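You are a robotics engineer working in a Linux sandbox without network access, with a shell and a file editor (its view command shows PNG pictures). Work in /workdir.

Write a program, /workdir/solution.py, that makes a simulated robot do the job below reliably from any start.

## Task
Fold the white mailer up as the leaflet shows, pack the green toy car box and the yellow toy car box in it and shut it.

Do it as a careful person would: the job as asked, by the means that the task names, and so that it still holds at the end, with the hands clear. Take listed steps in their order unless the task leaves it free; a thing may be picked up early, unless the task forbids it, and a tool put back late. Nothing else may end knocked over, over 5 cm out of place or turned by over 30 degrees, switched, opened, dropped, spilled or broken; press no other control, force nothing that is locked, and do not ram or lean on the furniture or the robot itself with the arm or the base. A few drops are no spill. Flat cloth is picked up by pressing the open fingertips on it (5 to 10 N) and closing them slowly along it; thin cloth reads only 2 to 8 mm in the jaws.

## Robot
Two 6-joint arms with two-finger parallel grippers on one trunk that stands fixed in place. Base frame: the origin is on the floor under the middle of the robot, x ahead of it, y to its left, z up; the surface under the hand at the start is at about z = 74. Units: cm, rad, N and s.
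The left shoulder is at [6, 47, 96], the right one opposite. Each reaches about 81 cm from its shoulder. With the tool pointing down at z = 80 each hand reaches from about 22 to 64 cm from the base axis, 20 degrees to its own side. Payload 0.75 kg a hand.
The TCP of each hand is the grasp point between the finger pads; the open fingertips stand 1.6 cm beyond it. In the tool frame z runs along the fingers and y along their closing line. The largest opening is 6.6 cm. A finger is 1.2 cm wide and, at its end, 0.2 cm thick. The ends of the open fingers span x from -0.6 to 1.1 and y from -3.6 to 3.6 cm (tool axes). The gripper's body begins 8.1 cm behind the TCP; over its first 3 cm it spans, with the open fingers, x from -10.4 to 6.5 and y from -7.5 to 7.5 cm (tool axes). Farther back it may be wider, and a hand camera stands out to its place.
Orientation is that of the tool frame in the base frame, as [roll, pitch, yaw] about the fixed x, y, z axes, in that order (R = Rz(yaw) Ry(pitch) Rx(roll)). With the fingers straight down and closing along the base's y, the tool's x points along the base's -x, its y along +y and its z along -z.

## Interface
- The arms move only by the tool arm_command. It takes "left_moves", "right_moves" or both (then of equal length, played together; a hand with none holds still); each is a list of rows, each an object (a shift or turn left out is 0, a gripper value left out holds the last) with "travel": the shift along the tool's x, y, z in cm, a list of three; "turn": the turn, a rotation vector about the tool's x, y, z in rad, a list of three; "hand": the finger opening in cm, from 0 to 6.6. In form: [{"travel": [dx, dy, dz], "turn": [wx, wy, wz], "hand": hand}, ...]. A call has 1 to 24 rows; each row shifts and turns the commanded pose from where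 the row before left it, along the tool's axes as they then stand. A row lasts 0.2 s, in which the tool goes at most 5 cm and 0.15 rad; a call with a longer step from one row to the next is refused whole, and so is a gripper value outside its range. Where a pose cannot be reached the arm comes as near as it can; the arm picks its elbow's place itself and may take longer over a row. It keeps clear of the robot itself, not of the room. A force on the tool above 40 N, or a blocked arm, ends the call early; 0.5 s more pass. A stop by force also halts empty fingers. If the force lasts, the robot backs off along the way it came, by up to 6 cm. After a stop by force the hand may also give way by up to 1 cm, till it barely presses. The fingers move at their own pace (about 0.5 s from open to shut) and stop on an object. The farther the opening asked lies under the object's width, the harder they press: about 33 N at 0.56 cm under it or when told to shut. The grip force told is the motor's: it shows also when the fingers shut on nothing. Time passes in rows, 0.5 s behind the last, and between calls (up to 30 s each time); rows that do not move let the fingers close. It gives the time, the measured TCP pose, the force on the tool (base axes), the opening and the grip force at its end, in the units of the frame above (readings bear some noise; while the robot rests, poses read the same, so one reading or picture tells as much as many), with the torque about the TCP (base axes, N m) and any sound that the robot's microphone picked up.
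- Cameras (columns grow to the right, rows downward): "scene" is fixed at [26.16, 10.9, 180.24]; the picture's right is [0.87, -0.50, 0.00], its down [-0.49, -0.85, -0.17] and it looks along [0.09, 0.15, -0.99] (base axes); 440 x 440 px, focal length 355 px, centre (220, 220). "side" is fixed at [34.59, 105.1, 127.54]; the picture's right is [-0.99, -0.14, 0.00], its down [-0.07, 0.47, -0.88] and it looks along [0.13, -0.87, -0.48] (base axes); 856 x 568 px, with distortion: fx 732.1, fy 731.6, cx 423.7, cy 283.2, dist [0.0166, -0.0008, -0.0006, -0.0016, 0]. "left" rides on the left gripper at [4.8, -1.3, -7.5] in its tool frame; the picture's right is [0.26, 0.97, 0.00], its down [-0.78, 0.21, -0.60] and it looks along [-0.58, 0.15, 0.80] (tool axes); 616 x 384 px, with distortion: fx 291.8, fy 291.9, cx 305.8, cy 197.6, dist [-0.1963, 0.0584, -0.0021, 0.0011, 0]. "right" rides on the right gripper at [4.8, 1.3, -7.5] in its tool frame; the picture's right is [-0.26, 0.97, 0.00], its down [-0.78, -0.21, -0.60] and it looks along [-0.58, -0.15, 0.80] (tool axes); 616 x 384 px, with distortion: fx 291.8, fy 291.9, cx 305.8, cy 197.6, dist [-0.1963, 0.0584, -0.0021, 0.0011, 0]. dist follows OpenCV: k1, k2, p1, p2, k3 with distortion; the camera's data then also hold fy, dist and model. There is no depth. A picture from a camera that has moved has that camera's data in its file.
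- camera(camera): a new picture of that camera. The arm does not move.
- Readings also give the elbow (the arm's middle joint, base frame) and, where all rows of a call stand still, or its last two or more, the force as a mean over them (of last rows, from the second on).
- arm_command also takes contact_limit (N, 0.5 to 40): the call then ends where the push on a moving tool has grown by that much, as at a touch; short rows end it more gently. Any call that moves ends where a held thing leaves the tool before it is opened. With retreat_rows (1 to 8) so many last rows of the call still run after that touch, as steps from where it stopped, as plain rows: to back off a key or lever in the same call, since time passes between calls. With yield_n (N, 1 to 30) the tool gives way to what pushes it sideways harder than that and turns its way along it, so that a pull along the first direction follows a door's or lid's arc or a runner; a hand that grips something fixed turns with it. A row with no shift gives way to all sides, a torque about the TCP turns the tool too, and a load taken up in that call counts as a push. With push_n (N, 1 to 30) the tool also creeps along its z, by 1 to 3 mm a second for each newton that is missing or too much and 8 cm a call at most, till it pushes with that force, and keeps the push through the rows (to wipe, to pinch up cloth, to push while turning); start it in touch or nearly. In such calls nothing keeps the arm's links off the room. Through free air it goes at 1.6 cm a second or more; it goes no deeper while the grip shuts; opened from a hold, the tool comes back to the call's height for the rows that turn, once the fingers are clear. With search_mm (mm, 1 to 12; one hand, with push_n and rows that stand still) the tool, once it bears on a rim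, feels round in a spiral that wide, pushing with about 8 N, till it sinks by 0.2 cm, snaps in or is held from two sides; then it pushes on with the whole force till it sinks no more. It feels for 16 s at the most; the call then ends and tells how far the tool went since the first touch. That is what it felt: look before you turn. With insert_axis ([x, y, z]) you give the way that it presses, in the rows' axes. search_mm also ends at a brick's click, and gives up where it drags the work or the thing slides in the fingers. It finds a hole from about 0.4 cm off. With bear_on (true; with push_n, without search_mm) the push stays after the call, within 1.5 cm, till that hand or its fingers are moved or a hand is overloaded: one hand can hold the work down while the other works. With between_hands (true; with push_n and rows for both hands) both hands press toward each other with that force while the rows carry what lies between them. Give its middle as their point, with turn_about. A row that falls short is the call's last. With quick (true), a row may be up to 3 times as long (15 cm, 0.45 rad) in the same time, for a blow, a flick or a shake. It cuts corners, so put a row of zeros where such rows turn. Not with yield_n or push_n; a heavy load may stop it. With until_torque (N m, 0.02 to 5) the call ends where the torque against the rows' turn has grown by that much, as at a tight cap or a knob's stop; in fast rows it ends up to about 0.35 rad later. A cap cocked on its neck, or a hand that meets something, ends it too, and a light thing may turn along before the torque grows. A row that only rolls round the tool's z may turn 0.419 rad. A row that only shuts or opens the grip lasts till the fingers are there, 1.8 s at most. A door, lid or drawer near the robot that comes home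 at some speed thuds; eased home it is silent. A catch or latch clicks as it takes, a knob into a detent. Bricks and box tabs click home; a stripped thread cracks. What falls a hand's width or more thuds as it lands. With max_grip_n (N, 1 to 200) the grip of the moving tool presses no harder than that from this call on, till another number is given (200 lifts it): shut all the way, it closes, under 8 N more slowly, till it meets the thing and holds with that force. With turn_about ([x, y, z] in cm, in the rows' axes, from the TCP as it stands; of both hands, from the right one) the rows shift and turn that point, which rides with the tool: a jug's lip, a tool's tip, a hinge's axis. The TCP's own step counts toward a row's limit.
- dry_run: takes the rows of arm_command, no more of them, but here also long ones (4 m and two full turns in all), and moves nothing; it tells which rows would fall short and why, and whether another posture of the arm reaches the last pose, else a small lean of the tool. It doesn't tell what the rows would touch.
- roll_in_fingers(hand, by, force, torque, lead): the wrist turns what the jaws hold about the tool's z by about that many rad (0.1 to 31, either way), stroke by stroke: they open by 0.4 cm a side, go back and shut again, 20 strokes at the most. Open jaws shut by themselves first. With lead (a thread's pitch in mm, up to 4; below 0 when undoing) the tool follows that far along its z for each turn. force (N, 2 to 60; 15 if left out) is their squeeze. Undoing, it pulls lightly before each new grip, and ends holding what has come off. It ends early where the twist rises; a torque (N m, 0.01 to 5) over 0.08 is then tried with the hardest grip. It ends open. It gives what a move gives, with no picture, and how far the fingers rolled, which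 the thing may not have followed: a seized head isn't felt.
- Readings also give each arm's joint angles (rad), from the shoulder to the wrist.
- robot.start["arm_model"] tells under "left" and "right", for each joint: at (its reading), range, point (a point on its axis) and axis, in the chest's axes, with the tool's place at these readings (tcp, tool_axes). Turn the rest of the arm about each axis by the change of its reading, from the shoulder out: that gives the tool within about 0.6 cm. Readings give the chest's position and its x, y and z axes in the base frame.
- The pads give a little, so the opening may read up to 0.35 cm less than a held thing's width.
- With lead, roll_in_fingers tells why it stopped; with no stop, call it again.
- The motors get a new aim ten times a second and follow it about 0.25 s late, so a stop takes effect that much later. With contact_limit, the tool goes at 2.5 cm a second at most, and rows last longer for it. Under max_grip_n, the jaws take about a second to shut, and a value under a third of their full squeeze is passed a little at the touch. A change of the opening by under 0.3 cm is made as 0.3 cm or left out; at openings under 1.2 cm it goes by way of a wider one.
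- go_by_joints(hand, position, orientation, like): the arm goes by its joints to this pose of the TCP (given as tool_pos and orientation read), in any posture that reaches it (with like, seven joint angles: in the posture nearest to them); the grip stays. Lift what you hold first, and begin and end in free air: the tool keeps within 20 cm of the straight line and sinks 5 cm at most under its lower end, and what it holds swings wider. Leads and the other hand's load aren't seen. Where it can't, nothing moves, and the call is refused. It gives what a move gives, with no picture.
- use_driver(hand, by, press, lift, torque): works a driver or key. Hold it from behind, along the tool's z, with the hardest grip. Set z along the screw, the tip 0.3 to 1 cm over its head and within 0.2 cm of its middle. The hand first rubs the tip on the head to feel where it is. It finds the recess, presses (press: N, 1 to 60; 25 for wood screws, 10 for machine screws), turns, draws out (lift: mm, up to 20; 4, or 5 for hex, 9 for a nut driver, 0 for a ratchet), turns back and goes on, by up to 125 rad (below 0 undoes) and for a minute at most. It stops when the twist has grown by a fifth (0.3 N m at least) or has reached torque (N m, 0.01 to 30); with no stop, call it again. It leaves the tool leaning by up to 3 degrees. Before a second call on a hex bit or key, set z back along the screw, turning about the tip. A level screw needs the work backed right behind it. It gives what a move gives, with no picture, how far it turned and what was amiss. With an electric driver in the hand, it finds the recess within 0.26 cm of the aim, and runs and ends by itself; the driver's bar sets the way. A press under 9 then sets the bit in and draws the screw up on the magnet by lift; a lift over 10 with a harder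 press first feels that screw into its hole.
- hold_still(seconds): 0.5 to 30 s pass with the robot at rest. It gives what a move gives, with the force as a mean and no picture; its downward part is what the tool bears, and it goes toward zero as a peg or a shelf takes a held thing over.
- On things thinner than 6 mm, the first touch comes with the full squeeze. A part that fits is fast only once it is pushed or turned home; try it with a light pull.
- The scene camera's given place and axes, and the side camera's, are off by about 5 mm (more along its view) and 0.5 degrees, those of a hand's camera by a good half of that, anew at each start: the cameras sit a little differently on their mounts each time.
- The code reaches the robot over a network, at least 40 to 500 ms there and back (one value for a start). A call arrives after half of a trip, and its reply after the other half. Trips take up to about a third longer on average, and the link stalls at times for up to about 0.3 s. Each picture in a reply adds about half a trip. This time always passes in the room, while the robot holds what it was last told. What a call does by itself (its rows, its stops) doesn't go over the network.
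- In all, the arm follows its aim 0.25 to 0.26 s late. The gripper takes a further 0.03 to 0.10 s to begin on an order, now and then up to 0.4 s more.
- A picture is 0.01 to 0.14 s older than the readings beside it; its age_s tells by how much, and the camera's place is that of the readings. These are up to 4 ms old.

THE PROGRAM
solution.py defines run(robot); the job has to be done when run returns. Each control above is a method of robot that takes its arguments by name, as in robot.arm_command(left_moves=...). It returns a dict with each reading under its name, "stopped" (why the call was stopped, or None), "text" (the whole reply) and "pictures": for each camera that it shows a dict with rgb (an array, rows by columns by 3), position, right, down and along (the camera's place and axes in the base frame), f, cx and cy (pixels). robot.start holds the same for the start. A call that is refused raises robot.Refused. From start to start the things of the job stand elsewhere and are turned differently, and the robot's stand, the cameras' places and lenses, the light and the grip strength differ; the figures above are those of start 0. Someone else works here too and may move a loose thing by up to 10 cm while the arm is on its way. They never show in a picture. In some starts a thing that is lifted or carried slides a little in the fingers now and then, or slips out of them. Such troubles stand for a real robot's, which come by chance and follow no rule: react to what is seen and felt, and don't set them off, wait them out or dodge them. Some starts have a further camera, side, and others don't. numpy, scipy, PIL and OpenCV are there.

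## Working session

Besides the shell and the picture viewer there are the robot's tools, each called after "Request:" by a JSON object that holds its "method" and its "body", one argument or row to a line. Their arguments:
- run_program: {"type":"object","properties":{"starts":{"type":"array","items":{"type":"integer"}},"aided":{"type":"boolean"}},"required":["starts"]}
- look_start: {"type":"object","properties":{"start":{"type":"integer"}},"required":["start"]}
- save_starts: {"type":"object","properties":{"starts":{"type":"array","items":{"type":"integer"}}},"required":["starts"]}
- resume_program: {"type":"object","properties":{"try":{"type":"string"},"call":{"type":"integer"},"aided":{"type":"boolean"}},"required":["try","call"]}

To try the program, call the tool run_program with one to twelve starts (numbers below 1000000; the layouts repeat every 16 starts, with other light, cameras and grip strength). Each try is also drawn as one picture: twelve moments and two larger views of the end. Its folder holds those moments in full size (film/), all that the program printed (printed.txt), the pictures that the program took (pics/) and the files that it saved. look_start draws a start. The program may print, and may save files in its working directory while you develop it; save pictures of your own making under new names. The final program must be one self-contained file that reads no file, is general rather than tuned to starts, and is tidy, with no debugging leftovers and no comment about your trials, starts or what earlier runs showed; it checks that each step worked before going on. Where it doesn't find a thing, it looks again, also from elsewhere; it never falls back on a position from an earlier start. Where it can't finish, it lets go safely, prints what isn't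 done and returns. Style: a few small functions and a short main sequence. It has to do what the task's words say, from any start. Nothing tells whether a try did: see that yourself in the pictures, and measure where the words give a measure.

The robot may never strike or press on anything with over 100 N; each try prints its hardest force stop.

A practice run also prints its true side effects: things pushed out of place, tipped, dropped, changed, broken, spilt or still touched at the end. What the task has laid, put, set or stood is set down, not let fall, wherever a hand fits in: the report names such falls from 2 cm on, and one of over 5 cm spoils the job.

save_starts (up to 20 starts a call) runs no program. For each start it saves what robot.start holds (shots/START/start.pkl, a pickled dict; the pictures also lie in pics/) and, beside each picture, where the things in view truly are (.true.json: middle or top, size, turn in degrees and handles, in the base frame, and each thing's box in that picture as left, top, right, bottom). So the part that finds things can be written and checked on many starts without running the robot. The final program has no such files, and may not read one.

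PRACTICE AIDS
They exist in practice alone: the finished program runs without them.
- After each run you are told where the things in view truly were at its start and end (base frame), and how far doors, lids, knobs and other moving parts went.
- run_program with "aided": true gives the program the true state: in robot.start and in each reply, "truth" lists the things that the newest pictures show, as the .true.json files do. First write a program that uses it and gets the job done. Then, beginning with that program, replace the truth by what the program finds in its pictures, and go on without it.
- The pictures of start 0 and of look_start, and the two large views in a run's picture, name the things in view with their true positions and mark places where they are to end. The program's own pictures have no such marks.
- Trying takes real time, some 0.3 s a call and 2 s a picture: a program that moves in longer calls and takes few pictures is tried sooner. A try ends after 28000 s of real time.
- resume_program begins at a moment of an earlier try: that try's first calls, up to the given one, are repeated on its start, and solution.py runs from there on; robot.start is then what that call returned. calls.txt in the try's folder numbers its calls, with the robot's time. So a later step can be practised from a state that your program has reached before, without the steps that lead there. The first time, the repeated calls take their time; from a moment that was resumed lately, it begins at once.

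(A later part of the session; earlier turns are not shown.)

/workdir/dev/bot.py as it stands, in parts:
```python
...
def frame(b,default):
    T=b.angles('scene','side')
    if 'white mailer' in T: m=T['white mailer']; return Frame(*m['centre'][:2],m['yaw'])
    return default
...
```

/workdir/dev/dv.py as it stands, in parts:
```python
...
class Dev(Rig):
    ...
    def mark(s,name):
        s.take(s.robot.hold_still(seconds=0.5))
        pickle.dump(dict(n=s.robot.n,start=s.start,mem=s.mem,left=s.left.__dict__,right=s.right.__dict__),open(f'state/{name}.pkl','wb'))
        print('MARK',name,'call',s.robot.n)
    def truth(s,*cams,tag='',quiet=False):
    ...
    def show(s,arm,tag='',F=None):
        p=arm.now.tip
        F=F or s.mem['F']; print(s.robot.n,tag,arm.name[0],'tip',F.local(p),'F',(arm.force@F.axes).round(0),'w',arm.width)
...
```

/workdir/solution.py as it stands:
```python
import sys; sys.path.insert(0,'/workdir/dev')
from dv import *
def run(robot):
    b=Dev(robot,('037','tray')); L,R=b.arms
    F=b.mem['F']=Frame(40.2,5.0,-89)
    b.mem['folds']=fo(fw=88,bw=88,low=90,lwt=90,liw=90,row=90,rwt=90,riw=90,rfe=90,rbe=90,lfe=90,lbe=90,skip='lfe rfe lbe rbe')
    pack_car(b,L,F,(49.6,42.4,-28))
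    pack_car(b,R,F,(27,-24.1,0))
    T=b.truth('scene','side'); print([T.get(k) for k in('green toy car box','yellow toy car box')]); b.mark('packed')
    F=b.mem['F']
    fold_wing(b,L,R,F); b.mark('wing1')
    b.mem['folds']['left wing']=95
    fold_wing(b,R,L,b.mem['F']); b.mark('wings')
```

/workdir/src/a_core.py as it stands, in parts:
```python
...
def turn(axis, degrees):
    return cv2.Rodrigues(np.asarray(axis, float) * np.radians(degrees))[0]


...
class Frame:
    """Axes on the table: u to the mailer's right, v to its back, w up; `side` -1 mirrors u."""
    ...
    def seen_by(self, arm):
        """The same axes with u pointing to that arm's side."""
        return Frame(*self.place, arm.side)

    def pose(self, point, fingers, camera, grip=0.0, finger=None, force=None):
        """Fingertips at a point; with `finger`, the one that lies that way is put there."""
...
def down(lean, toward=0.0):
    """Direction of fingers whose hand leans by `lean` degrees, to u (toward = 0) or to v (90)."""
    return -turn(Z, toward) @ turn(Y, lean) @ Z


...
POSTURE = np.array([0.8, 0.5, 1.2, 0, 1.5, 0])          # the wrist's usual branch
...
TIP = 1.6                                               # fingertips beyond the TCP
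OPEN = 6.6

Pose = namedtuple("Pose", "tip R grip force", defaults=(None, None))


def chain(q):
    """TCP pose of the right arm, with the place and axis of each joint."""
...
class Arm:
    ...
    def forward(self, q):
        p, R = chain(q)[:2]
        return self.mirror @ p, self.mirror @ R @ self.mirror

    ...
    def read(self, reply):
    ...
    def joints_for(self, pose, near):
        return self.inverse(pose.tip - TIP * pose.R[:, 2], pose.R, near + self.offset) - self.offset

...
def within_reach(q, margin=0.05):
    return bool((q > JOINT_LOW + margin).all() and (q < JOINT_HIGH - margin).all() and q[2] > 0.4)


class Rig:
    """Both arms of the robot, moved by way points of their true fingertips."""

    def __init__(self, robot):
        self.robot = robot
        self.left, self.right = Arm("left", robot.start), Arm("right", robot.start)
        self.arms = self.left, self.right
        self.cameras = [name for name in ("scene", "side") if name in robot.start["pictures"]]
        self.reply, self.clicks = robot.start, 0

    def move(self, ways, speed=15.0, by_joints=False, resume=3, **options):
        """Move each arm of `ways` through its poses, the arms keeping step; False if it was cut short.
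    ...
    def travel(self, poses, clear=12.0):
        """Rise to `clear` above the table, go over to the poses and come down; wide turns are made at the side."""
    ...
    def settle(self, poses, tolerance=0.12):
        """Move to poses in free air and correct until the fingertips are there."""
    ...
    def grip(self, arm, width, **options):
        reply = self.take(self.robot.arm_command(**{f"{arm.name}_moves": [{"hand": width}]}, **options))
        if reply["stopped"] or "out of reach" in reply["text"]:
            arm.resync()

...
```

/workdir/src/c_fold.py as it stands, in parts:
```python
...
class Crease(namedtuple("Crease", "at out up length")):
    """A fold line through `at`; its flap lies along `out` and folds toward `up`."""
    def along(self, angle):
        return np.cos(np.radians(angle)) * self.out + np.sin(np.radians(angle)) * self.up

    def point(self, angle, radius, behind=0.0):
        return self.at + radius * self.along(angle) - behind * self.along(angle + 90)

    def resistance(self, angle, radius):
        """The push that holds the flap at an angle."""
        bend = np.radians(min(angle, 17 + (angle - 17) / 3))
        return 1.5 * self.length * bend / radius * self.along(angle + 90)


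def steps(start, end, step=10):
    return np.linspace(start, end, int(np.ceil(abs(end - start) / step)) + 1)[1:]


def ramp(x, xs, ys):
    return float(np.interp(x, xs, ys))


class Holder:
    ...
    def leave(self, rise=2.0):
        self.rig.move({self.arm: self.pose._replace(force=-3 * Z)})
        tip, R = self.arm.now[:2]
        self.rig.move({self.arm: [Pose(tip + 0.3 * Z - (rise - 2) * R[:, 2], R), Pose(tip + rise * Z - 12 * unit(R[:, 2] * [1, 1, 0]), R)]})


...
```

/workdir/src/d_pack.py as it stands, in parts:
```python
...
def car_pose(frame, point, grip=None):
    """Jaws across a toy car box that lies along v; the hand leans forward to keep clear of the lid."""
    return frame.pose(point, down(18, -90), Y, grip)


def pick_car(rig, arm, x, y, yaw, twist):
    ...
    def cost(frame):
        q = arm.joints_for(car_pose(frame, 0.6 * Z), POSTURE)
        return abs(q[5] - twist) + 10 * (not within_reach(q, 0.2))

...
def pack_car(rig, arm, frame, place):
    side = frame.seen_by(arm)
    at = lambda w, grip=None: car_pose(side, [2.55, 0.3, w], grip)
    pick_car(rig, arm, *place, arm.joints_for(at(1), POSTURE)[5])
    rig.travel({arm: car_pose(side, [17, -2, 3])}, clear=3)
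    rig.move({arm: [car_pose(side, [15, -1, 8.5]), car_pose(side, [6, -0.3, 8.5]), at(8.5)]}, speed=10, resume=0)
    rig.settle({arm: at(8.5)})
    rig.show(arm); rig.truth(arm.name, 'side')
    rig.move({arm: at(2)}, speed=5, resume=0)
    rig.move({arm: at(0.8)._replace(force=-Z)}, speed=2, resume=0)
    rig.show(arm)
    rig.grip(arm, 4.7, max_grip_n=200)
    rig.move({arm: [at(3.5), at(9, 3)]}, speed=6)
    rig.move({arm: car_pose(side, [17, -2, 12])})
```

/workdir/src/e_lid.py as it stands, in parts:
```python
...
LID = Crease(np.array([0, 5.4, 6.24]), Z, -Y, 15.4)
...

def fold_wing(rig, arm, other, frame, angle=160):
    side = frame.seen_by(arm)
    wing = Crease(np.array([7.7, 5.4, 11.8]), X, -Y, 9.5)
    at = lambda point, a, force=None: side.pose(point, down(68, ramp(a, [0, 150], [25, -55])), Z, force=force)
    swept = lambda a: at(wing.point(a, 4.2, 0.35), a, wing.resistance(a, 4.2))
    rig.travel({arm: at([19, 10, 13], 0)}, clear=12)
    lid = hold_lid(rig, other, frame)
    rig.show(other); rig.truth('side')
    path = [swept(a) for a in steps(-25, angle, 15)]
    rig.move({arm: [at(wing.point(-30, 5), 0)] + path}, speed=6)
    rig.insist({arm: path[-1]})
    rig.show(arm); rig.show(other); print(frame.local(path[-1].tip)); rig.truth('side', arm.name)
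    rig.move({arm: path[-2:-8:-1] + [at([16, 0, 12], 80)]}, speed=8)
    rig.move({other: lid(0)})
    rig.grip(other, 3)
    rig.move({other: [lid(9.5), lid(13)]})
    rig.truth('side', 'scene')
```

```bash
cd /workdir; python3 - <<'E'
import re
s=open('src/a_core.py').read()
s=s.replace('''class Rig:
''','''def clear_of_platform(pose):
    corners = pose.tip + HAND @ pose.R.T
    return bool(((corners[:, 0] > PLATFORM[0] + 2) | (corners[:, 2] > PLATFORM[1] + 3.5)).all())


class Rig:
''')
s=s.replace('''OPEN = 6.6
''','''OPEN = 6.6
HAND = np.array([[x, y * k, z] for k in (1, -1) for x, y, z in [
    (0, 3.6, 0), (2.9, 6, -6.3), (-2.9, 6, -6.3), (1.8, 7.5, -9.3), (-1.8, 7.5, -9.3), (6.5, 2.5, -8.8),
    (-10.4, 2.3, -11), (-10.4, 2.3, -15), (-6, 2.3, -11)]])  # corners of a hand, from its fingertips
PLATFORM = 16.9, 83.0                                   # face and top of the robot's own base
''')
open('src/a_core.py','w').write(s)
s=open('src/d_pack.py').read()
s=s.replace('''        q = arm.joints_for(car_pose(frame, 0.6 * Z), POSTURE)
        return abs(q[5] - twist) + 10 * (not within_reach(q, 0.2))''','''        pose = car_pose(frame, 0.6 * Z)
        q = arm.joints_for(pose, POSTURE)
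        return abs(q[5] - twist) + 10 * (not within_reach(q, 0.2)) + 10 * (not clear_of_platform(pose))''')
open('src/d_pack.py','w').write(s)
s=open('src/e_lid.py').read()
a=s.index('    at = lambda w, grip'); b=s.index('def fold_wing')
s=s[:a]+'''    at = lambda u, w, grip=None, force=None: side.pose([u, 5.4, w], down(42), -X, grip, None, force)
    rig.travel({arm: at(13, 19, OPEN)}, clear=17)
    rig.move({arm: [at(6, 18), at(1.5, 15.2, 4), at(1.5, 15.2, 1.5)]}, speed=6)
    rig.grip(arm, 0)
    rig.move({arm: at(1.5, 15.2, None, -8 * Z)})
    return at


'''+s[b:]
s=s.replace('lid(0)})','lid(1.5, 15.2)})').replace('[lid(9.5), lid(13)]','[lid(6, 18), lid(16, 19)]')
open('src/e_lid.py','w').write(s)
E
python3 dev/mock.py 2>&1| grep -i 'mock\|fail\|error\|MARK'
```

```text
MARK packed call 341
354 ** MOCK card rf-l[11-11]0.3 of 12
355 ** MOCK card rf-l[0-0]0.0 rf-t[0-0]0.1 of 1
356 ** MOCK card rf-l[0-1]0.0 rf-t[0-1]0.1 of 2
  File "/workdir/dev/mock.py", line 98, in <module>
    ns={}; exec(src,ns); ns['run'](M); print('mock done',M.n,'calls',M.rows,'rows')
    raise Failure(f"the {arm.name} arm cannot reach {b.tip.round()} {q.round(2)}")
dv.Failure: the left arm cannot reach [42. 10. 86.] [ 0.85  0.44  2.23  3.13  0.71 -0.03]
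```

```bash
cd /workdir; cat > /tmp/q.py <<'E'
import sys; sys.path.insert(0,'/workdir/dev')
from dv import *
st=pickle.load(open('/workdir/shots/14/start.pkl','rb'))
for name in('right','left'):
  a=Arm(name,st); F=Frame(39,5,-90).seen_by(a)
  for lean in(55,68,85):
    for az in(25,0,-20,-35,-50):
        q=a.joints_for(F.pose([7.7+4*np.cos(np.radians((25-az)*2)),5.4-4*np.sin(np.radians((25-az)*2)),11.8],down(lean,az),Z),POSTURE); print(name,lean,az,q.round(2))
E
python3 /tmp/q.py
```

```text
right 55 25 [0.49 0.8  1.28 1.04 1.25 1.17]
right 55 0 [0.6  0.55 1.77 1.41 0.76 1.09]
right 55 -20 [0.77 0.47 1.91 1.95 0.39 0.89]
right 55 -35 [ 0.91  0.49  1.88 -0.22 -0.19 -2.95]
right 55 -50 [ 1.01  0.55  1.76 -1.96  0.27 -0.99]
right 68 25 [0.44 0.88 1.28 1.25 1.36 1.02]
right 68 0 [0.55 0.62 1.83 1.74 0.93 0.75]
right 68 -20 [0.75 0.54 2.   2.41 0.68 0.42]
right 68 -35 [0.91 0.55 1.98 3.05 0.58 0.06]
right 68 -50 [ 1.03  0.61  1.86 -2.55  0.57 -0.38]
right 85 25 [0.41 1.02 1.24 1.49 1.53 0.88]
right 85 0 [0.52 0.77 1.83 1.98 1.23 0.5 ]
right 85 -20 [0.73 0.7  2.02 2.59 1.12 0.22]
right 85 -35 [0.9  0.71 2.   3.08 1.05 0.03]
right 85 -50 [ 1.04  0.75  1.88 -2.74  1.01 -0.19]
left 55 25 [0.3  0.68 1.5  0.99 1.33 0.99]
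left 55 0 [0.38 0.44 1.98 1.37 0.89 0.92]
left 55 -20 [0.56 0.34 2.17 1.91 0.56 0.75]
left 55 -35 [0.72 0.33 2.18 2.58 0.37 0.39]
left 55 -50 [ 0.86  0.37  2.11 -2.71  0.32 -0.32]
left 68 25 [0.25 0.78 1.48 1.16 1.46 0.86]
left 68 0 [0.32 0.54 2.01 1.61 1.08 0.65]
left 68 -20 [0.51 0.44 2.24 2.22 0.86 0.4 ]
left 68 -35 [0.7  0.42 2.27 2.79 0.76 0.16]
left 68 -50 [ 0.87  0.45  2.2  -2.9   0.71 -0.12]
left 85 25 [0.22 0.93 1.43 1.36 1.66 0.76]
left 85 0 [0.28 0.71 1.99 1.79 1.37 0.43]
left 85 -20 [0.48 0.64 2.24 2.37 1.29 0.19]
left 85 -35 [0.69 0.62 2.28 2.86 1.26 0.06]
left 85 -50 [ 0.88  0.64  2.21 -2.95  1.2  -0.05]
```

```bash
cd /workdir; sed -i 's/down(68, ramp(a, \[0, 150\], \[25, -55\]))/down(70, ramp(a, [0, 150], [20, -22]))/' src/e_lid.py; python3 dev/mock.py 2>&1| grep -i 'mock\|fail\|error\|MARK'
```

```text
MARK packed call 341
354 ** MOCK card rf-l[11-11]0.3 of 12
355 ** MOCK card rf-l[0-0]0.0 rf-t[0-0]0.1 of 1
356 ** MOCK card rf-l[0-1]0.0 rf-t[0-1]0.1 of 2
358 ** MOCK card lf-lwg[8-10]0.0 of 21
364 ** MOCK card rf-l[0-1]0.0 rf-t[0-1]0.1 of 2
MARK wing1 call 369
378 ** MOCK card lf-l[11-11]0.3 of 12
379 ** MOCK card lf-l[0-0]0.0 lf-t[0-0]0.1 of 1
380 ** MOCK card lf-l[0-1]0.0 lf-t[0-1]0.1 of 2
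382 ** MOCK card rf-rwg[8-10]0.0 of 21
388 ** MOCK card lf-l[0-1]0.0 lf-t[0-1]0.1 of 2
MARK wings call 393
mock done 393 calls 598 rows
```

Request:
{"method": "resume_program", "body": {
  "try": "037_start14",
  "call": 295,
  "aided": true
}}

```text
start 14: the program ran to its end; ended at 712 s after 103 calls; force stops 0; side effects: none; picture: runs/038_start14/film.png
truly, at the start (base frame, cm): white mailer middle [32.3, 14.4, 74.1], turned -96.0 degrees; green toy car box middle [49.6, 42.4, 74.9], turned -28.0 degrees; white mailer inside top [32.7, 14.4, 74.3], turned -96.0 degrees; yellow toy car box middle [38.9, -11.4, 74.9], turned 20.0 degrees; white mailer right inner wall middle [30.2, -4.1, 74.1], turned to 0.0 degrees (shut 90.0, open 0.0); white mailer right wall top middle [30.6, -0.8, 74.1], turned to 0.0 degrees (shut 90.0, open 0.0); white mailer right back ear middle [39.3, 2.7, 74.1], turned to 0.0 degrees (shut 90.0, open 0.0); white mailer right outer wall middle [31.0, 2.6, 74.1], turned to -0.0 degrees (shut 90.0, open 0.0); white mailer right lid wing middle [47.8, 2.7, 74.1], turned to 0.0 degrees (shut 90.0, open 0.0); white mailer right front ear middle [22.8, 4.6, 74.1], turned to -0.0 degrees (shut 90.0, open 0.0); white mailer back wall middle [40.7, 13.5, 74.1], turned to -0.0 degrees (shut 90.0, open 0.0); white mailer lid middle [48.9, 12.6, 74.1], turned to -0.0 degrees (shut 90.0, open 0.0); white mailer front wall middle [23.9, 15.4, 74.1], turned to 0.0 degrees (shut 90.0, open 0.0); white mailer left inner wall middle [34.4, 32.9, 74.1], turned to 0.0 degrees (shut 90.0, open 0.0); white mailer left wall top middle [34.0, 29.6, 74.1], turned to 0.0 degrees (shut 90.0, open 0.0); white mailer left back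 ear middle [41.8, 24.3, 74.1], turned to 0.0 degrees (shut 90.0, open 0.0)
truly, at the end (base frame, cm): white mailer middle [40.7, 5.1, 74.1], turned -89.0 degrees; green toy car box middle [41.3, 7.8, 75.2], turned -180.0 degrees; white mailer inside top [41.1, 5.1, 74.3], turned -89.0 degrees; yellow toy car box middle [41.6, 2.7, 75.2], turned -179.0 degrees; white mailer right lid wing middle [44.1, -2.5, 85.6], turned to 92.6 degrees (shut 90.0, open 0.0); white mailer right wall top middle [40.9, -3.5, 80.3], turned to 86.0 degrees (shut 90.0, open 0.0); white mailer right outer wall middle [40.9, -3.8, 77.2], turned to 89.6 degrees (shut 90.0, open 0.0); white mailer right inner wall middle [40.9, -3.1, 77.3], turned to 93.3 degrees (shut 90.0, open 0.0); white mailer left lid wing middle [43.9, 12.8, 85.6], turned to 89.3 degrees (shut 90.0, open 0.0); white mailer right back ear middle [43.9, -3.4, 77.1], turned to 89.5 degrees (shut 90.0, open 0.0); white mailer right front ear middle [37.8, -3.5, 77.1], turned to 89.5 degrees (shut 90.0, open 0.0); white mailer tuck flap middle [46.4, 5.2, 93.4], turned to 0.0 degrees (shut 90.0, open 0.0); white mailer left wall top middle [40.6, 13.6, 80.3], turned to 79.9 degrees (shut 90.0, open 0.0); white mailer lid middle [46.2, 5.2, 85.5], turned to -0.6 degrees (shut 90.0, open 0.0); white mailer left outer wall middle [40.6, 13.9, 77.2], turned to 89.6 degrees (shut 90.0, open 0.0); white mailer left inner wall middle [40.6, 13.2, 77.4], turned to 99.4 degrees (shut 90.0, open 0.0)
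truly, parts that move: white mailer right inner wall turns from 90 (shut) to 0 (open) degrees: 0 at the start, 0 to 107.2 on the way, 93.3 at the end; white mailer right wall top turns from 90 (shut) to 0 (open) degrees: 0 at the start, 0 to 98.2 on the way, 86 at the end; white mailer right back ear turns from 90 (shut) to 0 (open) degrees: 0 at the start, 0 to 94.3 on the way, 89.5 at the end; white mailer right outer wall turns from 90 (shut) to 0 (open) degrees: -0 at the start, -0 to 90.5 on the way, 89.6 at the end; white mailer right lid wing turns from 90 (shut) to 0 (open) degrees: 0 at the start, 0 to 171.3 on the way, 92.6 at the end; white mailer right front ear turns from 90 (shut) to 0 (open) degrees: -0 at the start, -0 to 97.4 on the way, 89.5 at the end; white mailer back wall turns from 90 (shut) to 0 (open) degrees: -0 at the start, -0 to 89.8 on the way, 89.7 at the end; white mailer lid turns from 90 (shut) to 0 (open) degrees: -0 at the start, -1 to 0.6 on the way, -0.6 at the end
303  l tip [-37.43   9.97   0.45] F [-1. -2.  1.] w 3.9
304  l tip [-37.46   9.87   2.94] F [ 0.  2. -3.] w 3.9
312  l tip [-2.46  0.28  8.43] F [ 7.  5. -2.] w 3.9
314  T [40.2, 5.0, 74.1] -89.0  bw:89 fw:89 lbe:90 liw:99 llw:1 low:90 lwt:80 l:-1 rfe:90 rwt:86
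316  l tip [-2.36  0.36  1.23] F [ 0. -1.  8.] w 3.93
324  r tip [ 28.93 -13.63   0.6 ] F [-0.  1.  2.] w 3.9
325  r tip [ 28.92 -13.63   3.  ] F [-1.  2. -4.] w 3.9
333  r tip [2.57 0.26 8.59] F [10. -6. -0.] w 3.9
335  T [40.3, 4.8, 74.1] -89.0  bw:89 fw:89 liw:99 llw:1 lwt:80 l:-1 rbe:90 rfe:90 riw:93 row:90 rwt:86
337  r tip [2.5  0.12 0.83] F [ 2. -2.  4.] w 3.9
342  T [40.3, 4.9, 74.1] -89.0  lbe:90 liw:99 llw:1 low:90 lwt:80 l:-1 rbe:90 rfe:90 riw:93 row:90 rwt:86
[{'name': 'green toy car box', 'centre': [40.9, 7.6, 75.2], 'size': [8.5, 4.0, 1.8], 'yaw': -180.0, 'tilt': 0, 'foot_top_z': [74.3, 76.1]}, {'name': 'yellow toy car box', 'centre': [41.2, 2.5, 75.2], 'size': [8.5, 4.0, 1.8], 'yaw': -178.0, 'tilt': 0, 'foot_top_z': [74.3, 76.1]}]
MARK packed call 343
361  r tip [ 1.32  5.47 15.54] F [ 1. -2. 10.] w 0.18
362  T [40.5, 4.9, 74.2] -88.0  bw:89 fw:89 lbe:90 llw:1 lwt:80 rbe:90 riw:93 row:90 rwt:86
365  l tip [-3.83  3.53 11.84] F [ 2.  4. -4.] w 0.0
365  r tip [ 1.37  5.31 15.54] F [ 1. -3.  9.] w 0.18
[-3.87  3.63 11.8 ]
367  T [40.6, 4.9, 74.2] -88.0  bw:89 fw:89 lbe:90 liw:99 llw:159 low:90 lwt:80 l:1 rbe:90 rwt:86
373  T [40.7, 5.1, 74.1] -89.0  lbe:90 liw:99 llw:89 low:90 lwt:80 rbe:90 riw:93 row:90 rwt:86
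MARK wing1 call 374
385  l tip [-1.52  5.7  15.15] F [-3. -3. 10.] w 0.18
386  T [40.7, 5.1, 74.1] -89.0  bw:89 fw:89 lbe:90 liw:99 llw:89 low:90 lwt:80 rbe:90 rwt:86
389  r tip [ 3.96  3.69 11.73] F [-3.  5. -4.] w 0.0
389  l tip [-1.49  5.59 15.17] F [-3. -2.  8.] w 0.18
[ 3.87  3.63 11.8 ]
391  T [40.7, 5.2, 74.2] -90.0 1 bw:90 fw:89 llw:89 lwt:80 l:1 rbe:90 rfe:90 riw:93 rlw:164 row:90 rwt:86
397  T [40.7, 5.1, 74.1] -89.0  lbe:90 llw:89 low:90 lwt:80 l:-1 rbe:90 rfe:90 riw:93 rlw:93 row:90 rwt:86
MARK wings call 398
```

```bash
cd /workdir; python3 dev/mont.py last side 3 380 120 800 480 1
```

```text
/workdir/runs/038_start14 9 (1080, 1260, 3)
```

View /workdir/view/a.png

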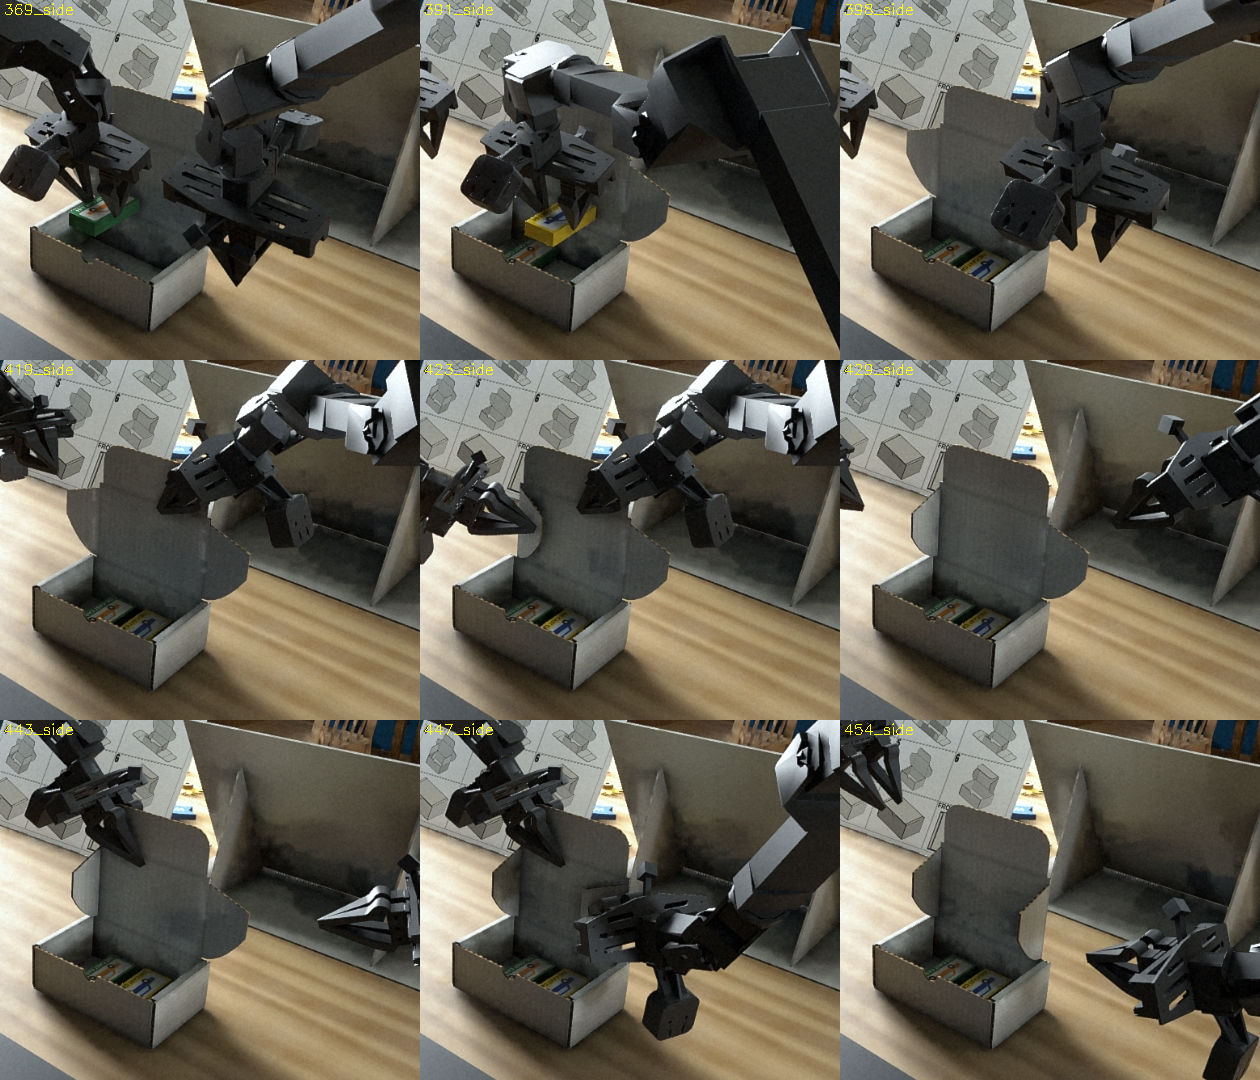

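```bash
cd /workdir; cat >> src/e_lid.py <<'E'


def tuck_crease(lid):
    return Crease(LID.point(lid, 10.4), LID.along(lid), LID.along(lid + 90), 14.5)


def back_up(rig, arm, frame):
    """Stand a fingertip behind the back wall, so that the mailer cannot slide away."""
    at = lambda u, v: frame.seen_by(arm).pose([u, v, 4.6], down(52, 32), Y)
    rig.travel({arm: at(13, 11)}, clear=8)
    rig.move({arm: [at(3, 8), at(0, 6.1)]}, speed=8)
    rig.settle({arm: at(0, 6.1)})
    return [at(3, 8.5), at(15, 12)]


def crease_tuck(rig, arm, frame, angle=102):
    """Take the tuck flap by its side and bend it forward."""
    side = frame.seen_by(arm)

    def at(t, u=5.6, grip=None, force=None):
        flap = tuck_crease(t / 8)
        return side.pose(flap.point(t, 3.0) + u * X, -np.sin(1.15) * X - np.cos(1.15) * flap.along(t), flap.along(t), grip, None, force)

    rig.travel({arm: at(0, 12, 4)}, clear=17)
    rig.move({arm: [at(0), at(0, grip=1.5)]}, speed=6)
    rig.grip(arm, 0)
    rig.move({arm: [at(t, force=-2 * Z) for t in steps(0, angle)]}, speed=6)
    rig.show(arm); rig.truth('side', 'scene', 'left')
    rig.move({arm: [at(t) for t in steps(angle, 58)]}, speed=6)
    rig.grip(arm, 2.5)
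    rig.move({arm: at(58, 13)})
    rig.truth('side', 'scene', 'left')


def shut_lid(rig, arm, frame):
    """The front fingertip folds the tuck flap in behind the front wall while the back one brings the lid down."""
    side = frame.seen_by(arm)

    def at(lid, tuck, reach, grip, tilt=0, behind=0.14):
        flap = tuck_crease(lid)
        fingers = turn(X, tilt) @ down(30)
        return side.pose(flap.point(tuck, reach, behind) + X, fingers, -X, grip, -Y, flap.resistance(tuck, reach) * (behind < 1))

    rig.travel({arm: at(3, 55, 3.8, OPEN, behind=3)}, clear=21)
    rig.move({arm: [at(*row) for row in ((3, 55, 3.8, OPEN), (12, 70, 3.8, OPEN), (20, 85, 3.8, OPEN), (28, 100, 3.8, OPEN), (36, 112, 3.8, 5.4))]}, speed=5)
    rig.show(arm); rig.truth('side', 'left', arm.name)
    rig.move({arm: [at(*row) for row in ((45, 114, 3.7, 5.5), (57, 114, 3.6, 6.2, -4))]}, speed=4)
    rig.show(arm); rig.truth('side', 'left', arm.name)
    rig.move({arm: [at(*row) for row in ((64, 111, 3.3, 6.2, -8), (69, 103, 2.8, 6.0, -12))]}, speed=3)
    rig.show(arm); rig.truth('side', 'left', arm.name)
E
cat > solution.py <<'E'
import sys; sys.path.insert(0,'/workdir/dev')
from dv import *
def run(robot):
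    b=Dev(robot,('038','wings')); L,R=b.arms
    F=b.mem['F']=Frame(40.7,5.1,-89)
    b.mem['folds'].update({'right wing':93})
    back_up(b,L,F); b.show(L)
    crease_tuck(b,R,F); b.mark('creased')
    b.mem['folds'].update({'tuck':55})
    shut_lid(b,R,F); b.mark('tucked')
E
python3 dev/mock.py 2>&1| grep -i 'mock\|fail\|error\|MARK'
```

```text
  File "/workdir/dev/mock.py", line 98, in <module>
    ns={}; exec(src,ns); ns['run'](M); print('mock done',M.n,'calls',M.rows,'rows')
    raise Failure(f"the {arm.name} arm cannot reach {b.tip.round()} {q.round(2)}")
dv.Failure: the left arm cannot reach [51. 18. 82.] [0.29 1.01 0.97 0.78 1.52 3.02]
```

```bash
cd /workdir; sed -i 's/\[u, v, 4.6\], down(52, 32), Y)/[u, v, 4.6], down(55, 28), Z)/' src/e_lid.py; python3 dev/mock.py 2>&1| grep -i 'mock\|fail\|error\|MARK'
```

```text
402 ** MOCK card lf-l[9-9]0.3 lrail-lwg[9-9]0.4 of 10
406 ** MOCK card rf-t[6-6]0.1 of 7
407 ** MOCK card rf-t[0-0]0.1 of 1
408 ** MOCK card rf-t[0-0]0.3 rf-rwg[20-21]0.2 of 22
412 ** MOCK card rf-rwg[0-0]0.3 of 10
MARK creased call 418
  File "/workdir/dev/mock.py", line 98, in <module>
    ns={}; exec(src,ns); ns['run'](M); print('mock done',M.n,'calls',M.rows,'rows')
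    raise Failure(f"the {arm.name} arm cannot reach {b.tip.round()} {q.round(2)}")
dv.Failure: the right arm cannot reach [47.  4. 95.] [0.75 0.99 0.37 0.43 1.38 2.36]
```

```bash
cd /workdir; python3 - <<'E'
s=open('src/e_lid.py').read()
s=s.replace('[u, v, 4.6], down(55, 28), Z)','[u, v, 4.6], down(60, 36), Z)').replace('at(13, 11)}, clear=8','at(13, 10)}, clear=8')
s=s.replace('def at(lid, tuck, reach, grip, tilt=0, behind=0.14):','def at(lid, tuck, reach, grip, tilt=0, behind=0.14, u=2):').replace('down(30)\n','down(35)\n').replace('behind) + X, fingers','behind) + u * X, fingers')
s=s.replace('''OPEN, behind=3)}, clear=21)
''','''OPEN, 0, 1.5, 14)}, clear=17)
    rig.move({arm: at(3, 55, 3.8, OPEN, 0, 1.5)})
''')
open('src/e_lid.py','w').write(s)
E
python3 dev/mock.py 2>&1| grep -i 'mock\|fail\|error\|MARK'
```

```text
  File "/workdir/dev/mock.py", line 98, in <module>
    ns={}; exec(src,ns); ns['run'](M); print('mock done',M.n,'calls',M.rows,'rows')
    raise Failure(f"the {arm.name} arm cannot reach {b.tip.round()} {q.round(2)}")
dv.Failure: the left arm cannot reach [49.  8. 79.] [0.33 1.17 0.84 0.88 1.59 1.03]
```

```bash
cd /workdir; python3 - <<'E'
s=open('src/e_lid.py').read()
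a=s.index('def back_up'); b=s.index('def crease_tuck')
s=s[:a]+s[b:]
s=s[:s.index('def shut_lid')]+'''def shut_lid(rig, arm, frame):
    """One fingertip folds the tuck flap on while the other backs the lid; together they carry it behind the front wall."""
    side = frame.seen_by(arm)

    def jaws(point, tilt, grip, force=None):
        return side.pose(point + 1.5 * X, turn(X, tilt) @ down(33), -X, grip, -Y, force)

    def pushing(lid, tuck, grip, tilt):
        flap = tuck_crease(lid)
        return jaws(flap.point(tuck, 3.6, 0.35), tilt, grip, flap.resistance(tuck, 3.6))

    def astride(lid, tuck, reach=3.6):
        a, b = tuck_crease(lid).point(tuck, reach, 0.2), LID.point(lid, 7.1, 0.2)
        return jaws(a, np.degrees(np.arctan2(b[2] - a[2], b[1] - a[1])), np.linalg.norm(a - b), -1.5 * Z)

    over = tuck_crease(3).point(55, 3.6, 1.5)
    rig.travel({arm: jaws(over + 12 * X, 0, OPEN)}, clear=17)
    rig.move({arm: jaws(over, 0, OPEN)})
    rig.move({arm: [pushing(*row) for row in ((4, 56, OPEN, 0), (15, 68, OPEN, 0), (17, 85, OPEN, -3), (18, 100, 5.6, -6))] + [astride(20, 116)]}, speed=4)
    rig.show(arm); rig.truth('side', 'left', arm.name)
    rig.move({arm: [astride(lid, 118) for lid in steps(20, 58)]}, speed=5)
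    rig.show(arm); rig.truth('side', 'left', arm.name)
    rig.move({arm: [astride(66, 116), astride(72, 112, 3.4)]}, speed=3)
    rig.show(arm); rig.truth('side', 'left', arm.name)
'''
s=s.replace('force=-2 * Z','force=-3 * Z')
open('src/e_lid.py','w').write(s)
E
cat > solution.py <<'E'
import sys; sys.path.insert(0,'/workdir/dev')
from dv import *
def run(robot):
    b=Dev(robot,('038','wings')); L,R=b.arms
    F=b.mem['F']=Frame(40.7,5.1,-89)
    b.mem['folds'].update({'right wing':93})
    b.travel({L:F.seen_by(L).pose([19,-2,10],down(62,-10),Z,OPEN)})
    crease_tuck(b,R,F); b.mark('creased')
    b.mem['folds'].update({'tuck':55})
    shut_lid(b,R,b.mem['F']); b.mark('tucked')
E
python3 dev/mock.py 2>&1| grep -i 'mock\|fail\|error\|MARK'
```

```text
407 ** MOCK card rf-t[6-6]0.1 of 7
408 ** MOCK card rf-t[0-0]0.1 of 1
409 ** MOCK card rf-t[0-0]0.3 rf-rwg[20-21]0.2 of 22
413 ** MOCK card rf-rwg[0-0]0.3 of 10
MARK creased call 419
426 ** MOCK card rf-t[2-3]0.2 of 4
427 ** MOCK card rf-t[0-11]0.0 rf-l[6-11]0.0 of 12
431 ** MOCK {'r sing': -0.5}
431 ** MOCK card rf-l[0-0]0.3 rf-t[0-3]0.0 of 8
  File "/workdir/dev/mock.py", line 98, in <module>
    ns={}; exec(src,ns); ns['run'](M); print('mock done',M.n,'calls',M.rows,'rows')
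    raise Failure(f"the {arm.name} arm cannot reach {b.tip.round()} {q.round(2)}")
dv.Failure: the right arm cannot reach [38.  4. 82.] [ 1.04  0.6   1.7  -1.1   0.09  3.53]
```

```bash
cd /workdir; python3 - <<'E'
s=open('src/e_lid.py').read()
s=s.replace("turn(X, tilt) @ down(33), -X, grip","turn(X, tilt) @ down(ramp(tilt, [-5, 20], [30, 5])), X, grip")
open('src/e_lid.py','w').write(s)
E
python3 dev/mock.py 2>&1| grep -i 'mock\|fail\|error\|MARK'
```

```text
407 ** MOCK card rf-t[6-6]0.1 of 7
408 ** MOCK card rf-t[0-0]0.1 of 1
409 ** MOCK card rf-t[0-0]0.3 rf-rwg[20-21]0.2 of 22
413 ** MOCK card rf-rwg[0-0]0.3 of 10
MARK creased call 419
  File "/workdir/dev/mock.py", line 98, in <module>
    ns={}; exec(src,ns); ns['run'](M); print('mock done',M.n,'calls',M.rows,'rows')
    raise Failure(f"the {arm.name} arm cannot reach {b.tip.round()} {q.round(2)}")
dv.Failure: the right arm cannot reach [47.  4. 94.] [ 0.79  1.07  0.22  0.34  1.49 -0.71]
```

```bash
cd /workdir; python3 - <<'E'
s=open('src/e_lid.py').read()
s=s.replace("down(ramp(tilt, [-5, 20], [30, 5]))","down(ramp(point[2], [9, 13.5, 18], [5, 28, 45]))")
open('src/e_lid.py','w').write(s)
E
python3 dev/mock.py 2>&1| grep -i 'mock\|fail\|error\|MARK'
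```

```text
407 ** MOCK card rf-t[6-6]0.1 of 7
408 ** MOCK card rf-t[0-0]0.1 of 1
409 ** MOCK card rf-t[0-0]0.3 rf-rwg[20-21]0.2 of 22
413 ** MOCK card rf-rwg[0-0]0.3 of 10
MARK creased call 419
425 ** MOCK card rf-t[2-3]0.2 of 4
426 ** MOCK card rf-t[0-11]0.0 rf-l[6-11]0.0 of 12
430 ** MOCK card rf-l[0-0]0.3 rf-t[0-5]0.0 of 11
MARK tucked call 438
mock done 438 calls 172 rows
```

Request:
{"method": "resume_program", "body": {
  "try": "038_start14",
  "call": 398,
  "aided": true
}}

```text
start 14: the program ran to its end; ended at 775 s after 44 calls; force stops 0; side effects: swap mailer lid is still touched; swap mailer flap is still touched; picture: runs/039_start14/film.png
truly, at the start (base frame, cm): white mailer middle [32.3, 14.4, 74.1], turned -96.0 degrees; green toy car box middle [49.6, 42.4, 74.9], turned -28.0 degrees; white mailer inside top [32.7, 14.4, 74.3], turned -96.0 degrees; yellow toy car box middle [38.9, -11.4, 74.9], turned 20.0 degrees; white mailer right inner wall middle [30.2, -4.1, 74.1], turned to 0.0 degrees (shut 90.0, open 0.0); white mailer right wall top middle [30.6, -0.8, 74.1], turned to 0.0 degrees (shut 90.0, open 0.0); white mailer right back ear middle [39.3, 2.7, 74.1], turned to 0.0 degrees (shut 90.0, open 0.0); white mailer right outer wall middle [31.0, 2.6, 74.1], turned to -0.0 degrees (shut 90.0, open 0.0); white mailer right lid wing middle [47.8, 2.7, 74.1], turned to 0.0 degrees (shut 90.0, open 0.0); white mailer right front ear middle [22.8, 4.6, 74.1], turned to -0.0 degrees (shut 90.0, open 0.0); white mailer back wall middle [40.7, 13.5, 74.1], turned to -0.0 degrees (shut 90.0, open 0.0); white mailer lid middle [48.9, 12.6, 74.1], turned to -0.0 degrees (shut 90.0, open 0.0); white mailer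 front wall middle [23.9, 15.4, 74.1], turned to 0.0 degrees (shut 90.0, open 0.0); white mailer left inner wall middle [34.4, 32.9, 74.1], turned to 0.0 degrees (shut 90.0, open 0.0); white mailer left wall top middle [34.0, 29.6, 74.1], turned to 0.0 degrees (shut 90.0, open 0.0); white mailer left back ear middle [41.8, 24.3, 74.1], turned to 0.0 degrees (shut 90.0, open 0.0)
truly, at the end (base frame, cm): white mailer middle [44.0, 5.1, 74.1], turned -85.0 degrees; yellow toy car box middle [44.3, 2.6, 75.2], turned -175.0 degrees; white mailer tuck flap middle [37.8, 4.5, 80.1], turned to 72.8 degrees (shut 90.0, open 0.0); white mailer front wall middle [38.6, 4.6, 77.2], turned to 89.5 degrees (shut 90.0, open 0.0); white mailer lid middle [44.2, 5.1, 81.4], turned to 76.4 degrees (shut 90.0, open 0.0); white mailer right lid wing middle [44.3, -2.5, 79.2], turned to 92.6 degrees (shut 90.0, open 0.0); white mailer right front ear middle [41.7, -3.7, 77.1], turned to 89.5 degrees (shut 90.0, open 0.0); white mailer right wall top middle [44.7, -3.4, 80.3], turned to 86.0 degrees (shut 90.0, open 0.0); white mailer right inner wall middle [44.7, -3.1, 77.3], turned to 93.3 degrees (shut 90.0, open 0.0); white mailer right outer wall middle [44.7, -3.8, 77.2], turned to 89.6 degrees (shut 90.0, open 0.0); white mailer left lid wing middle [43.0, 12.6, 79.2], turned to 91.9 degrees (shut 90.0, open 0.0); white mailer left wall top middle [43.3, 13.6, 80.3], turned to 79.8 degrees (shut 90.0, open 0.0); white mailer left inner wall middle [43.4, 13.2, 77.4], turned to 99.4 degrees (shut 90.0, open 0.0); white mailer back wall middle [49.3, 5.5, 77.2], turned to 91.3 degrees (shut 90.0, open 0.0); white mailer left outer wall middle [43.3, 13.9, 77.2], turned to 89.6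 degrees (shut 90.0, open 0.0); wagon wheel leaflet middle [77.1, -2.0, 87.3], turned 90.0 degrees
truly, parts that move: white mailer right inner wall turns from 90 (shut) to 0 (open) degrees: 0 at the start, 0 to 93.3 on the way, 93.3 at the end; white mailer right wall top turns from 90 (shut) to 0 (open) degrees: 0 at the start, 0 to 86 on the way, 86 at the end; white mailer right back ear turns from 90 (shut) to 0 (open) degrees: 0 at the start, 0 to 89.5 on the way, 89.5 at the end; white mailer right outer wall turns from 90 (shut) to 0 (open) degrees: -0 at the start, -0 to 89.6 on the way, 89.6 at the end; white mailer right lid wing turns from 90 (shut) to 0 (open) degrees: 0 at the start, 0 to 172 on the way, 92.6 at the end; white mailer right front ear turns from 90 (shut) to 0 (open) degrees: -0 at the start, -0 to 89.5 on the way, 89.5 at the end; white mailer back wall turns from 90 (shut) to 0 (open) degrees: -0 at the start, -0 to 91.3 on the way, 91.3 at the end; white mailer lid turns from 90 (shut) to 0 (open) degrees: -0 at the start, -1.1 to 76.4 on the way, 76.4 at the end
410  r tip [ 5.58  0.44 15.17] F [ 3. -2.  6.] w 0.18
413  T [41.8, 5.1, 74.1] -88.0  fw:90 liw:99 llw:92 low:90 lwt:80 l:16 rbe:90 rfe:90 riw:93 rlw:93 row:90 rwt:86 tf:97
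419  T [41.7, 5.0, 74.1] -88.0  bw:91 liw:99 llw:92 low:90 lwt:80 l:3 rfe:90 riw:93 rlw:93 row:90 rwt:86 tf:51
MARK creased call 420
430  r tip [ 1.31  1.02 13.82] F [  8. -10.   4.] w 4.03
433  T [42.7, 5.2, 74.1] -87.0  bw:91 fw:90 llw:92 low:90 lwt:80 l:30 rfe:90 riw:93 rlw:93 row:90 rwt:86 tf:107
434  r tip [ 1.53 -3.66  8.93] F [-1.  0.  3.] w 4.0
437  T [43.7, 5.1, 74.1] -86.0  bw:91 fw:90 liw:99 llw:92 lwt:80 l:65 rfe:90 riw:93 rlw:93 row:90 rwt:86 tf:83
438  r tip [ 1.49 -5.05  7.14] F [-1.  1.  4.] w 4.03
441  T [44.0, 5.1, 74.1] -85.0  bw:91 fw:90 liw:99 llw:92 lwt:80 l:76 rfe:90 riw:93 rlw:93 row:90 rwt:86 tf:73
MARK tucked call 442
```

```bash
cd /workdir; python3 dev/mont.py last side 3 380 120 800 480 1; cp view/a.png view/b.png; python3 dev/mont.py last left 3 0.7; python3 -c "
import cv2,numpy as np
a=cv2.imread('view/b.png');b=cv2.imread('view/a.png');b=cv2.resize(b,(a.shape[1],b.shape[0]*a.shape[1]//b.shape[1]));cv2.imwrite('view/a.png',np.vstack([a,b]))"
```

```text
/workdir/runs/039_start14 5 (720, 1260, 3)
/workdir/runs/039_start14 5 (538, 1293, 3)
```

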